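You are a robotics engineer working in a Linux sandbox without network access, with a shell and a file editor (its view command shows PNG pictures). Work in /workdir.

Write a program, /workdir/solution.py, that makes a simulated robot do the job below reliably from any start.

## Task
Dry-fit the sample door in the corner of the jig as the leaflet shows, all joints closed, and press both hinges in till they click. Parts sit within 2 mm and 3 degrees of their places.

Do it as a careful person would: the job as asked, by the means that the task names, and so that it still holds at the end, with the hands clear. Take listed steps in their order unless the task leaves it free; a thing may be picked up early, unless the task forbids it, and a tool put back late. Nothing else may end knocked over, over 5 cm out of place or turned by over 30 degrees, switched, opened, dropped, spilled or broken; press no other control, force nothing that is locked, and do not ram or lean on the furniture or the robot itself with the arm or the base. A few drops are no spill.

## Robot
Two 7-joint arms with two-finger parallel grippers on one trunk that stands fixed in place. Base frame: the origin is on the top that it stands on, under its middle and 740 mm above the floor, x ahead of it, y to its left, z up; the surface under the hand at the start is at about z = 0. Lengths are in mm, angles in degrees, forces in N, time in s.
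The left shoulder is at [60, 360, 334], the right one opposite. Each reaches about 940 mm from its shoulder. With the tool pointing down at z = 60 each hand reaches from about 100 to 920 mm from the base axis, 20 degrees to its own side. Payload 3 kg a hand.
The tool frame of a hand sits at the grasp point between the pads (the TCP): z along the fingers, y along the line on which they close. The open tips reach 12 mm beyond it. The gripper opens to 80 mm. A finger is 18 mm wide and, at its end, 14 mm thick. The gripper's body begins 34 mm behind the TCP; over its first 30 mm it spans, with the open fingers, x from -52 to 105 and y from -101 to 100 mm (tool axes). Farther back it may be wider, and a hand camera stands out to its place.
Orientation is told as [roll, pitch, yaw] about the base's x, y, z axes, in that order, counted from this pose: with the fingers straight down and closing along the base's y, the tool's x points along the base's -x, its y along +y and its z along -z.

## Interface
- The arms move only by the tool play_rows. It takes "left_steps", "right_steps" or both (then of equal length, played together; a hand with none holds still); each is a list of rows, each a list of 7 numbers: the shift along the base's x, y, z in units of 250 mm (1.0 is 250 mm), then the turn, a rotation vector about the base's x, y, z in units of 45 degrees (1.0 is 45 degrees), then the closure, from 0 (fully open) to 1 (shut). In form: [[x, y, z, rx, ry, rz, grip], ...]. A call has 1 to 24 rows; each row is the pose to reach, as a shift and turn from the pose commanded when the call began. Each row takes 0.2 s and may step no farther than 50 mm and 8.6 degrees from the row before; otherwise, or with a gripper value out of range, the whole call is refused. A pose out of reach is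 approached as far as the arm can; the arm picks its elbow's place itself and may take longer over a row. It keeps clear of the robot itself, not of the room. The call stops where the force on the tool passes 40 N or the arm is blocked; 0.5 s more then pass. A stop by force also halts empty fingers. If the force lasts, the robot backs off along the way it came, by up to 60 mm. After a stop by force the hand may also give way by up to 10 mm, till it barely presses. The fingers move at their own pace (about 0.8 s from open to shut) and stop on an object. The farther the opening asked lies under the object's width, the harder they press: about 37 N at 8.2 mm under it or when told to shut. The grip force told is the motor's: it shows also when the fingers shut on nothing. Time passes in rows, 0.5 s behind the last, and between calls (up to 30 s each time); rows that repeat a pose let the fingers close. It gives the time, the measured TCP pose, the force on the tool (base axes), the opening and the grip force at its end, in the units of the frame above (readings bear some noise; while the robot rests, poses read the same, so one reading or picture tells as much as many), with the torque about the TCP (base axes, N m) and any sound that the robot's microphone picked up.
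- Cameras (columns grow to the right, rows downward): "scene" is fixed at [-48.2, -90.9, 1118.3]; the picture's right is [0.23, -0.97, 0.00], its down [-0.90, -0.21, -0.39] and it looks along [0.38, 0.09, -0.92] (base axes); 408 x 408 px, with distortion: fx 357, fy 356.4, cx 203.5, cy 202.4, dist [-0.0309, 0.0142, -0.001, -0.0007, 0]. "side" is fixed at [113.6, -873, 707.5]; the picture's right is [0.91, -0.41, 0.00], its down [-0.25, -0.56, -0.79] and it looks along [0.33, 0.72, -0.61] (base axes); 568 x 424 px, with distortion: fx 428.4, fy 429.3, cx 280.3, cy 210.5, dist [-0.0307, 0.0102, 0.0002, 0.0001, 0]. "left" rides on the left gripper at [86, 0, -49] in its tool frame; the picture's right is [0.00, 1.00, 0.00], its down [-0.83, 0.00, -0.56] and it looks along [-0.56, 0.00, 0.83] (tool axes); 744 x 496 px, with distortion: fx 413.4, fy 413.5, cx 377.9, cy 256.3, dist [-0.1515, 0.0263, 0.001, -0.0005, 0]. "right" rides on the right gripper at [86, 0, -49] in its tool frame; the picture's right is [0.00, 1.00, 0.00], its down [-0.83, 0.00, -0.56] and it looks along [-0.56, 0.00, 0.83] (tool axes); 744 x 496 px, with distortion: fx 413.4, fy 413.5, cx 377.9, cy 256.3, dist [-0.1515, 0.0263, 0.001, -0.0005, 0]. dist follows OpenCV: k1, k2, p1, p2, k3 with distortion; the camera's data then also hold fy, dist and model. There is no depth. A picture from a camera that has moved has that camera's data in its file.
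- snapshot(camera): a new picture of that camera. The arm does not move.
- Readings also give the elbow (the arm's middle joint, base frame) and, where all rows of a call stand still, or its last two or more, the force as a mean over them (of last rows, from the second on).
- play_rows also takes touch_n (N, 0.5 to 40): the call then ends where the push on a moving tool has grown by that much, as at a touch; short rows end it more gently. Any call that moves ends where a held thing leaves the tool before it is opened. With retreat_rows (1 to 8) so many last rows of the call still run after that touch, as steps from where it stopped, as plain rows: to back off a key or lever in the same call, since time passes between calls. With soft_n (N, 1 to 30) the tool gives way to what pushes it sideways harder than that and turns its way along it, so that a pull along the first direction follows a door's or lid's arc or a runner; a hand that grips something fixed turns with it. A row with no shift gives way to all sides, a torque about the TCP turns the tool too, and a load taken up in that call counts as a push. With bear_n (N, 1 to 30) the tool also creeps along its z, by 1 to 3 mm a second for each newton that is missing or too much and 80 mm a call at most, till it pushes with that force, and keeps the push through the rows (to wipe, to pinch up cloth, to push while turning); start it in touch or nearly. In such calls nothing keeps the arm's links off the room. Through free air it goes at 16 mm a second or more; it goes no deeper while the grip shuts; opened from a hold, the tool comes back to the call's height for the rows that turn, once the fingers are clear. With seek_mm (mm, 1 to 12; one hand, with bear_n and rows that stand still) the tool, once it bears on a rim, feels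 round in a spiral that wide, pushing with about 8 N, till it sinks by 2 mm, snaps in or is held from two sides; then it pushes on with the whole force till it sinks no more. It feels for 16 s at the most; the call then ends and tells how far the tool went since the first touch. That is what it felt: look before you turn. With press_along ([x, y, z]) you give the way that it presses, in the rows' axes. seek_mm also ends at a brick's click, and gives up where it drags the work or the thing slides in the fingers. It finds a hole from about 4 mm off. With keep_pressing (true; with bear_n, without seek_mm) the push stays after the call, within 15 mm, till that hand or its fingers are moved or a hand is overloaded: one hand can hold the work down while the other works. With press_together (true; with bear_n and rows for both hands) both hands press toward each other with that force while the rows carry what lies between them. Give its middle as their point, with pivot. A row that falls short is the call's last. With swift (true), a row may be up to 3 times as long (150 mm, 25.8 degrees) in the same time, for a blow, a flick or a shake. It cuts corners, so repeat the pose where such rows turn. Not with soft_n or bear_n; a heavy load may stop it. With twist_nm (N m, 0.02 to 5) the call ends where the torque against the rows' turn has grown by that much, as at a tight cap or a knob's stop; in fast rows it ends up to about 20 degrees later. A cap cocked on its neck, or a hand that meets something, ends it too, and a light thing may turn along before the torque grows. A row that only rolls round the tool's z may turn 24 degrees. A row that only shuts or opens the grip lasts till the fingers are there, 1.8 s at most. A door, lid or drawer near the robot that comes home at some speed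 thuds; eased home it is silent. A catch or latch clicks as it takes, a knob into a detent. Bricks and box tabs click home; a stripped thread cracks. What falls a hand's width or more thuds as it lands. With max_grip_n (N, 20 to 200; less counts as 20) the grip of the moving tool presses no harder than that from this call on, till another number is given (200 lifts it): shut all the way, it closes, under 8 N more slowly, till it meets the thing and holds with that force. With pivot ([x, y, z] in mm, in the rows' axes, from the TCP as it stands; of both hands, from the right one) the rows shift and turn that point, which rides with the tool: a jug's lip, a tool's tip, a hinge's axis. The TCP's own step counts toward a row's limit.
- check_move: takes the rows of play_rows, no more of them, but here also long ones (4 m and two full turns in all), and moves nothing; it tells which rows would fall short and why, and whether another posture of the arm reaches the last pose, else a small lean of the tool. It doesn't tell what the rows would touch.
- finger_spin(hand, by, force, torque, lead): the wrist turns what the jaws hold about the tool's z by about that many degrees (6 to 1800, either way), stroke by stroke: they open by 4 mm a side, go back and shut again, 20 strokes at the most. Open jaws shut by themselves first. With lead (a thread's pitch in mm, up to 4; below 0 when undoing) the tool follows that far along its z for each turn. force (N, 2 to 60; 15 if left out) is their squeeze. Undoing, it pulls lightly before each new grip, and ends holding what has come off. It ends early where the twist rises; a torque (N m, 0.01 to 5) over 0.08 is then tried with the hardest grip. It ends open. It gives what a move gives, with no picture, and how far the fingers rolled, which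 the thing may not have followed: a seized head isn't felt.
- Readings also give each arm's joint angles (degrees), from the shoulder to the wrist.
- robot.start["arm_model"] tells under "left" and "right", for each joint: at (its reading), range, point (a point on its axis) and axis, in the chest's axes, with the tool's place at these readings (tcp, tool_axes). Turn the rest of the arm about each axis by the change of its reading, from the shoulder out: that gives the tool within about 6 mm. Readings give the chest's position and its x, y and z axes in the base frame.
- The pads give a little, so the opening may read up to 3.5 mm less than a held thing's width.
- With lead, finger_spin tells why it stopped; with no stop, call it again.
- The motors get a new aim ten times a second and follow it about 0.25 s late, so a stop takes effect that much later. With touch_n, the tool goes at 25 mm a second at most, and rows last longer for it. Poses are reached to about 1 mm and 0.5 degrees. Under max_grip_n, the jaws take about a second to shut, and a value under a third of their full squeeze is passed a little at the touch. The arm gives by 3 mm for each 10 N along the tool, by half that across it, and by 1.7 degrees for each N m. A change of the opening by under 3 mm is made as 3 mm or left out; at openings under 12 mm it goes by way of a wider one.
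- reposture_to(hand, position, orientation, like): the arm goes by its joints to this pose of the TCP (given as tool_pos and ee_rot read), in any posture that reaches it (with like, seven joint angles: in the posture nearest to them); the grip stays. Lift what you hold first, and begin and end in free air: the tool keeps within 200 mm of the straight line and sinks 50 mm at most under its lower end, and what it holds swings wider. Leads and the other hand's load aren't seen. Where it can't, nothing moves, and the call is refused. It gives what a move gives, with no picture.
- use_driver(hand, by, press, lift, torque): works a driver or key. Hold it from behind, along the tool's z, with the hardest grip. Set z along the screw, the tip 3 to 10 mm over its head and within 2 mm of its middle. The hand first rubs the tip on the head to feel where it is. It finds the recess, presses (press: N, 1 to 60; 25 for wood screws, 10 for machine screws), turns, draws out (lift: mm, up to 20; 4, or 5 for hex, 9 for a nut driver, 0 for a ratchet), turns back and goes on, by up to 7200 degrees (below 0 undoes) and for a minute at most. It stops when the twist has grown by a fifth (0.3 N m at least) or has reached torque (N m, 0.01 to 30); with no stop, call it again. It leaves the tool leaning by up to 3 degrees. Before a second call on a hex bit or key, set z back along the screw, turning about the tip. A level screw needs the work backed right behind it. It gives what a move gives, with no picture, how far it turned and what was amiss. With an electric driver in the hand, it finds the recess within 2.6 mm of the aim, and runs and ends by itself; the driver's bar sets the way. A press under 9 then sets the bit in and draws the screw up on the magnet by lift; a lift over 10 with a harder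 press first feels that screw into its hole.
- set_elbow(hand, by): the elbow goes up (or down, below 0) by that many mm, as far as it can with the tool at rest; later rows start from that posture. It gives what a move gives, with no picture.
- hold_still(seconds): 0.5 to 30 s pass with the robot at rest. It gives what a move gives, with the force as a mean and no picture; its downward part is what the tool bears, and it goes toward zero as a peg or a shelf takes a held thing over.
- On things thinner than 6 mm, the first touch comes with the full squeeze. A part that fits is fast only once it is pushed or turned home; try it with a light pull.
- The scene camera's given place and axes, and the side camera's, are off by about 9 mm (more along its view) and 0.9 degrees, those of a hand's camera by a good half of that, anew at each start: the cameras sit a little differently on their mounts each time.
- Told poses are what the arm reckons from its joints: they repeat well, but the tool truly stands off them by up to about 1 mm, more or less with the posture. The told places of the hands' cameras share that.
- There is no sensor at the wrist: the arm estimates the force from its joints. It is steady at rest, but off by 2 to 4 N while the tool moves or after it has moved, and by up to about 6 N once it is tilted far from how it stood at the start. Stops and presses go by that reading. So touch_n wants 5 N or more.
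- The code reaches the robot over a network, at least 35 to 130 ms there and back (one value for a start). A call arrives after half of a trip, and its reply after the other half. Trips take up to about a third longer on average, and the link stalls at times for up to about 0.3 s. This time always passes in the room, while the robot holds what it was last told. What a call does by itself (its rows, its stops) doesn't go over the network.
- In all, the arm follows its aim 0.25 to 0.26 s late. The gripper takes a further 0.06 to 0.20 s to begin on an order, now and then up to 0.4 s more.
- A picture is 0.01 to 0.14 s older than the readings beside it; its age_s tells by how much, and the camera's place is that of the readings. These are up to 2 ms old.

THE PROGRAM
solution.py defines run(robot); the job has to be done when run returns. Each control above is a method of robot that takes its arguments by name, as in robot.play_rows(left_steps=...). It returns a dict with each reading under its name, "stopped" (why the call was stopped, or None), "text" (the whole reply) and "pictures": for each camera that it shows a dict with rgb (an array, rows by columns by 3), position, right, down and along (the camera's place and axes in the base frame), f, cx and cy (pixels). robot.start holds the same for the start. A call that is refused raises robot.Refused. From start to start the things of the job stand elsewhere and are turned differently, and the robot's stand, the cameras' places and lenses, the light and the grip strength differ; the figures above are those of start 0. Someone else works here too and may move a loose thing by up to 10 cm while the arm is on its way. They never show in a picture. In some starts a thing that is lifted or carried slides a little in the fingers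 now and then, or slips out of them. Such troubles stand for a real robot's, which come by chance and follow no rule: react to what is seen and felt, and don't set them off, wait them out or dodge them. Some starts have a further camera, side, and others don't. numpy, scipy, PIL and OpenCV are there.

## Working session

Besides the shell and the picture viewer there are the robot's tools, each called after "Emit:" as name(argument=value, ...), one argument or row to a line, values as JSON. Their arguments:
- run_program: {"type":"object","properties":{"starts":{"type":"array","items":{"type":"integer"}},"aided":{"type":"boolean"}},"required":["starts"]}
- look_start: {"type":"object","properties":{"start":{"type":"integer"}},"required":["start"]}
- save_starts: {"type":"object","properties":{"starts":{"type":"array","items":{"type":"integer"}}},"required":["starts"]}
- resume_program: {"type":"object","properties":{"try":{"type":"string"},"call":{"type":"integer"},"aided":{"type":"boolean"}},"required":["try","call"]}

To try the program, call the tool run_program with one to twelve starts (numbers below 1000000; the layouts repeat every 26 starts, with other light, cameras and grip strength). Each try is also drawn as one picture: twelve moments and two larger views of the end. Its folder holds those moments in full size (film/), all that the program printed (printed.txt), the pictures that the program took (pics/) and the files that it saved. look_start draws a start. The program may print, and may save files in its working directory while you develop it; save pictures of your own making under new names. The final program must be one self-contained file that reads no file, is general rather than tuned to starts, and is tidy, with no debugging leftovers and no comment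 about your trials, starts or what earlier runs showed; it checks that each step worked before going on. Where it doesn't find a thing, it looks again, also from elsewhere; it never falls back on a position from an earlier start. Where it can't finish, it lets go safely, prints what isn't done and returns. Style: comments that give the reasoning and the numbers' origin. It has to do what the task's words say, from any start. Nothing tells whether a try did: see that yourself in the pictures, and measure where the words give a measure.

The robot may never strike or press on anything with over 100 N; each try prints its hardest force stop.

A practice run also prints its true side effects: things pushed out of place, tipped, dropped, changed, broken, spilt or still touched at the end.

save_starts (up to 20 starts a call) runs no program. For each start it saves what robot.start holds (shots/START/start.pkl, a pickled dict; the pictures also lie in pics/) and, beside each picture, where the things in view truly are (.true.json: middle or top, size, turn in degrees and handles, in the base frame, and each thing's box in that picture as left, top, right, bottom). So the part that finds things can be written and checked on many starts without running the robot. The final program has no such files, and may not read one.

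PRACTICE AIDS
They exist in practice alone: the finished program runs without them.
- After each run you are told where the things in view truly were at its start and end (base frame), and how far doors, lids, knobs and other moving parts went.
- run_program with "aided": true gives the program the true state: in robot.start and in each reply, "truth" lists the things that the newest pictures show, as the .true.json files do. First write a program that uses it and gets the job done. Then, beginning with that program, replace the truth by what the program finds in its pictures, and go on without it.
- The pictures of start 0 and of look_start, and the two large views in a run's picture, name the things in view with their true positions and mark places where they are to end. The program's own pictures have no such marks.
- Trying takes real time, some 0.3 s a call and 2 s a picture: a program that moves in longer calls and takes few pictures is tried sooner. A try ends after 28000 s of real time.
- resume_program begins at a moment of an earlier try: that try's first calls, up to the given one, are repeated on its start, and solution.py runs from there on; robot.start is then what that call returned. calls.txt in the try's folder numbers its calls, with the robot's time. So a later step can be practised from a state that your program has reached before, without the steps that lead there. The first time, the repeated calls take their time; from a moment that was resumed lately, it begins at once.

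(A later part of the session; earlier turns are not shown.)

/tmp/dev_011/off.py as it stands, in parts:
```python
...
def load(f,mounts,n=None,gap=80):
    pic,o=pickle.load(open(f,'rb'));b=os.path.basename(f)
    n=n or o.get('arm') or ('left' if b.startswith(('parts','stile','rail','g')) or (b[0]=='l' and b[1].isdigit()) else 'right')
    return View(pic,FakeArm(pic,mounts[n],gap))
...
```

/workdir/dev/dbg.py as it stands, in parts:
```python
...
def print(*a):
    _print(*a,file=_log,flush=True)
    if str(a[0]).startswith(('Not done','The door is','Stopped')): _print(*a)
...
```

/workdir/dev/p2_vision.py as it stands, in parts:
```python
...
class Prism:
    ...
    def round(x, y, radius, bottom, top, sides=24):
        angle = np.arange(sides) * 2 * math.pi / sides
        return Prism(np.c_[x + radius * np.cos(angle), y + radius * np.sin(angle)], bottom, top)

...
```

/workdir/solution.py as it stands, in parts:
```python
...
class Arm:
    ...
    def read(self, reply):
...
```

```bash
cd /workdir; cat > /tmp/t_ev.py <<'E'
import glob,json,os,re
for d in sorted(glob.glob('/workdir/runs/047_*')):
    calls=[l.split() for l in open(d+'/calls.txt')]
    s=''.join({'play_rows':'p','reposture_to':'r','snapshot':'S'}.get(c[3],'?') for c in calls)
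    first=s.index('Sp')
    fs=sorted(glob.glob(d+'/pics/*.json'),key=lambda s:int(os.path.basename(s).split('_')[0]))
    fs=[f for f in fs if 'left' in f[-10:] or 'right' in f[-11:]]
    snaps=[i for i,c in enumerate(s) if c=='S']
    P=[(os.path.basename(f)[:-5],json.load(open(f))['position']) for f in fs]
    k=next(i for i,(n,p) in enumerate(P) if p[2]<170)
    print(d[-3:],len(s),'pics',len(P),'grips',s.count('pSp'),'searches',[(n,[round(x) for x in p]) for n,p in P[k:] if p[2]>335])
E
python3 /tmp/t_ev.py; cat runs/047_start206/printed.txt | head -5
```

```text
200 697 pics 98 grips 23 searches []
201 653 pics 91 grips 21 searches [('149_right', [473, 6, 401])]
202 688 pics 95 grips 21 searches [('189_left', [405, 539, 396])]
203 655 pics 91 grips 20 searches [('275_right', [333, -240, 354])]
204 639 pics 86 grips 20 searches []
205 640 pics 88 grips 21 searches [('389_left', [175, 857, 392])]
206 700 pics 100 grips 24 searches [('166_left', [476, 408, 412])]
207 656 pics 91 grips 21 searches []
208 618 pics 86 grips 20 searches []
209 689 pics 100 grips 23 searches [('324_right', [278, -228, 347]), ('506_left', [348, 345, 436])]
210 743 pics 109 grips 23 searches [('193_left', [240, 120, 364]), ('556_right', [580, -396, 419]), ('587_right', [518, -407, 428])]
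211 631 pics 86 grips 20 searches []
The door is closed and both hinges have clicked in.
```

```bash
cd /workdir; cat > /tmp/t_ev2.py <<'E'
import glob,json,os,cv2,numpy as np
EV={201:[149],202:[189],203:[275],205:[389],206:[166],209:[324,506],210:[193,556,587]}
rows=[]
for S,ns in EV.items():
    d=f'/workdir/runs/047_start{S}'
    calls=[l.split() for l in open(d+'/calls.txt')]
    s=''.join({'play_rows':'p','reposture_to':'r','snapshot':'S'}.get(c[3],'?') for c in calls)
    snaps=[i for i,c in enumerate(s) if c=='S']
    fs=sorted(glob.glob(d+'/pics/*.json'),key=lambda s:int(os.path.basename(s).split('_')[0]))
    fs=[f for f in fs if not os.path.basename(f).startswith('000')]
    assert len(fs)==len(snaps),(len(fs),len(snaps))
    for n in ns:
        k=[int(os.path.basename(f).split('_')[0]) for f in fs].index(n)
        print(S,n,'t',calls[snaps[k]][1],s[snaps[k-3]:snaps[k]+1],[[round(x) for x in json.load(open(f))['position']] for f in fs[k-2:k+2]])
        rows.append(np.hstack([cv2.putText(cv2.resize(cv2.imread(f[:-4]+'png'),(186,124)),f'{S}',(2,12),0,.4,(0,0,255),1) for f in fs[k-2:k+2]]))
cv2.imwrite('/tmp/l.png',np.hstack([np.vstack(rows[:5]),np.vstack(rows[5:])]))
E
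python3 /tmp/t_ev2.py
```

```text
201 149 t 177.3 SrrpSpppppppprrSrS [[469, -95, 162], [440, 3, 260], [473, 6, 401], [441, -16, 260]]
202 189 t 237.2 SrrpSppprSrS [[377, 534, 196], [406, 539, 260], [405, 539, 396], [444, 521, 260]]
203 275 t 347.8 SrrrpSpppppprrrSrS [[316, -157, 146], [332, -240, 260], [333, -240, 354], [332, -240, 260]]
205 389 t 515.5 SrrpSpppppprrSrS [[233, 868, 181], [174, 856, 260], [175, 857, 392], [175, 857, 260]]
206 166 t 205.1 SrrpSppprSrS [[406, 410, 153], [477, 409, 260], [476, 408, 412], [534, 430, 260]]
209 324 t 426.9 SrrrpSpppppprrrSrS [[326, -234, 137], [278, -332, 261], [278, -228, 347], [283, -331, 261]]
209 506 t 701.0 SrrrrpSpppppprrrrSrrS [[263, 348, 176], [347, 345, 260], [348, 345, 436], [348, 426, 260]]
210 193 t 238.6 SrrpSpppprrrrrrppprrrrSrS [[529, 512, 138], [354, 84, 260], [240, 120, 364], [358, 83, 259]]
210 556 t 750.4 SrrpSpppprpprrrrSrS [[576, -424, 128], [664, -410, 196], [580, -396, 419], [672, -365, 196]]
210 587 t 807.8 SrrpSpppppprrSrrrS [[611, -393, 142], [674, -359, 197], [518, -407, 428], [730, -509, 196]]
```

View /tmp/l.png

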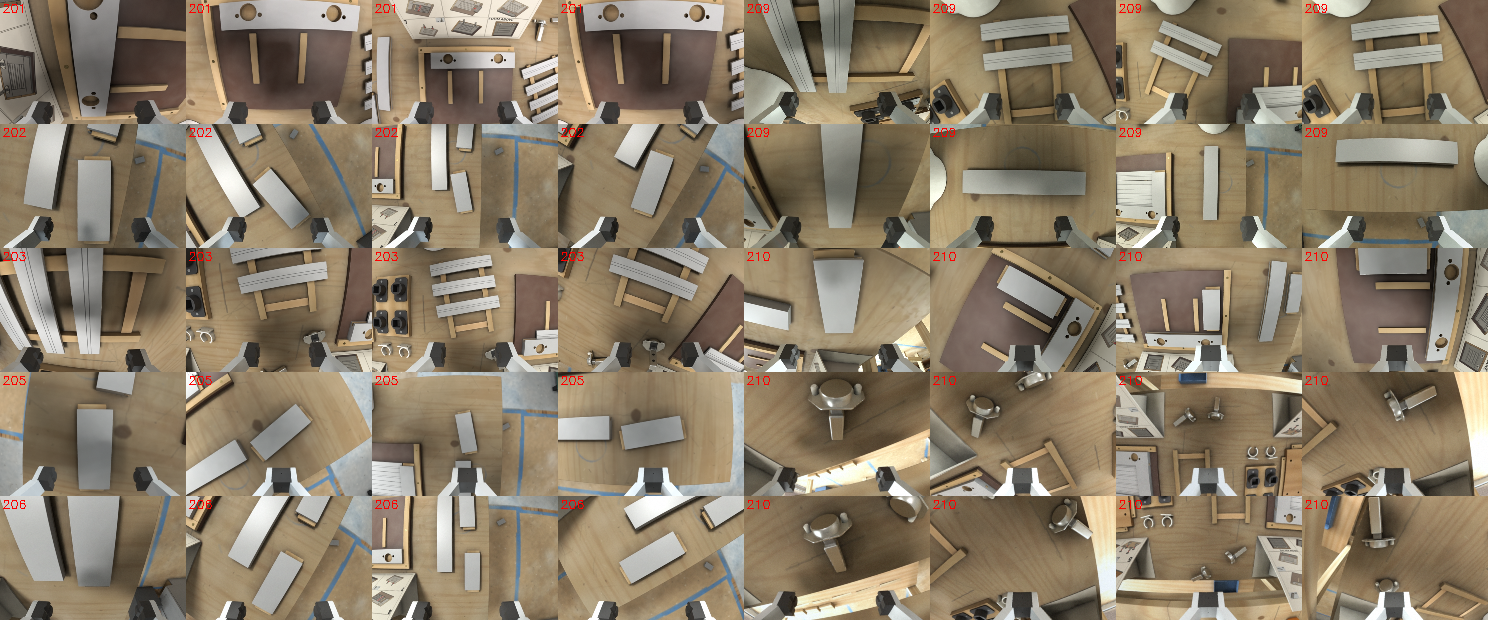

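```bash
cd /workdir && md5sum solution.py && wc -l solution.py && python3 -c "import ast;ast.parse(open('solution.py').read());print('parses')" && grep -nE "open\(|pickle|imwrite|imread|np\.load|np\.save|truth|\.true\.json" solution.py; grep -nE "^(import|from) " solution.py; ls -d */ | head -30
```

```text
4f64060d120ff1836b7744343af1bf5e  solution.py
2027 solution.py
parses
1:import itertools
2:import math
4:import cv2
5:import numpy as np
6:from scipy.ndimage import map_coordinates
7:from scipy.optimize import least_squares
8:from scipy.spatial.transform import Rotation
__pycache__/
dev/
pics/
runs/
shots/
start0/
```

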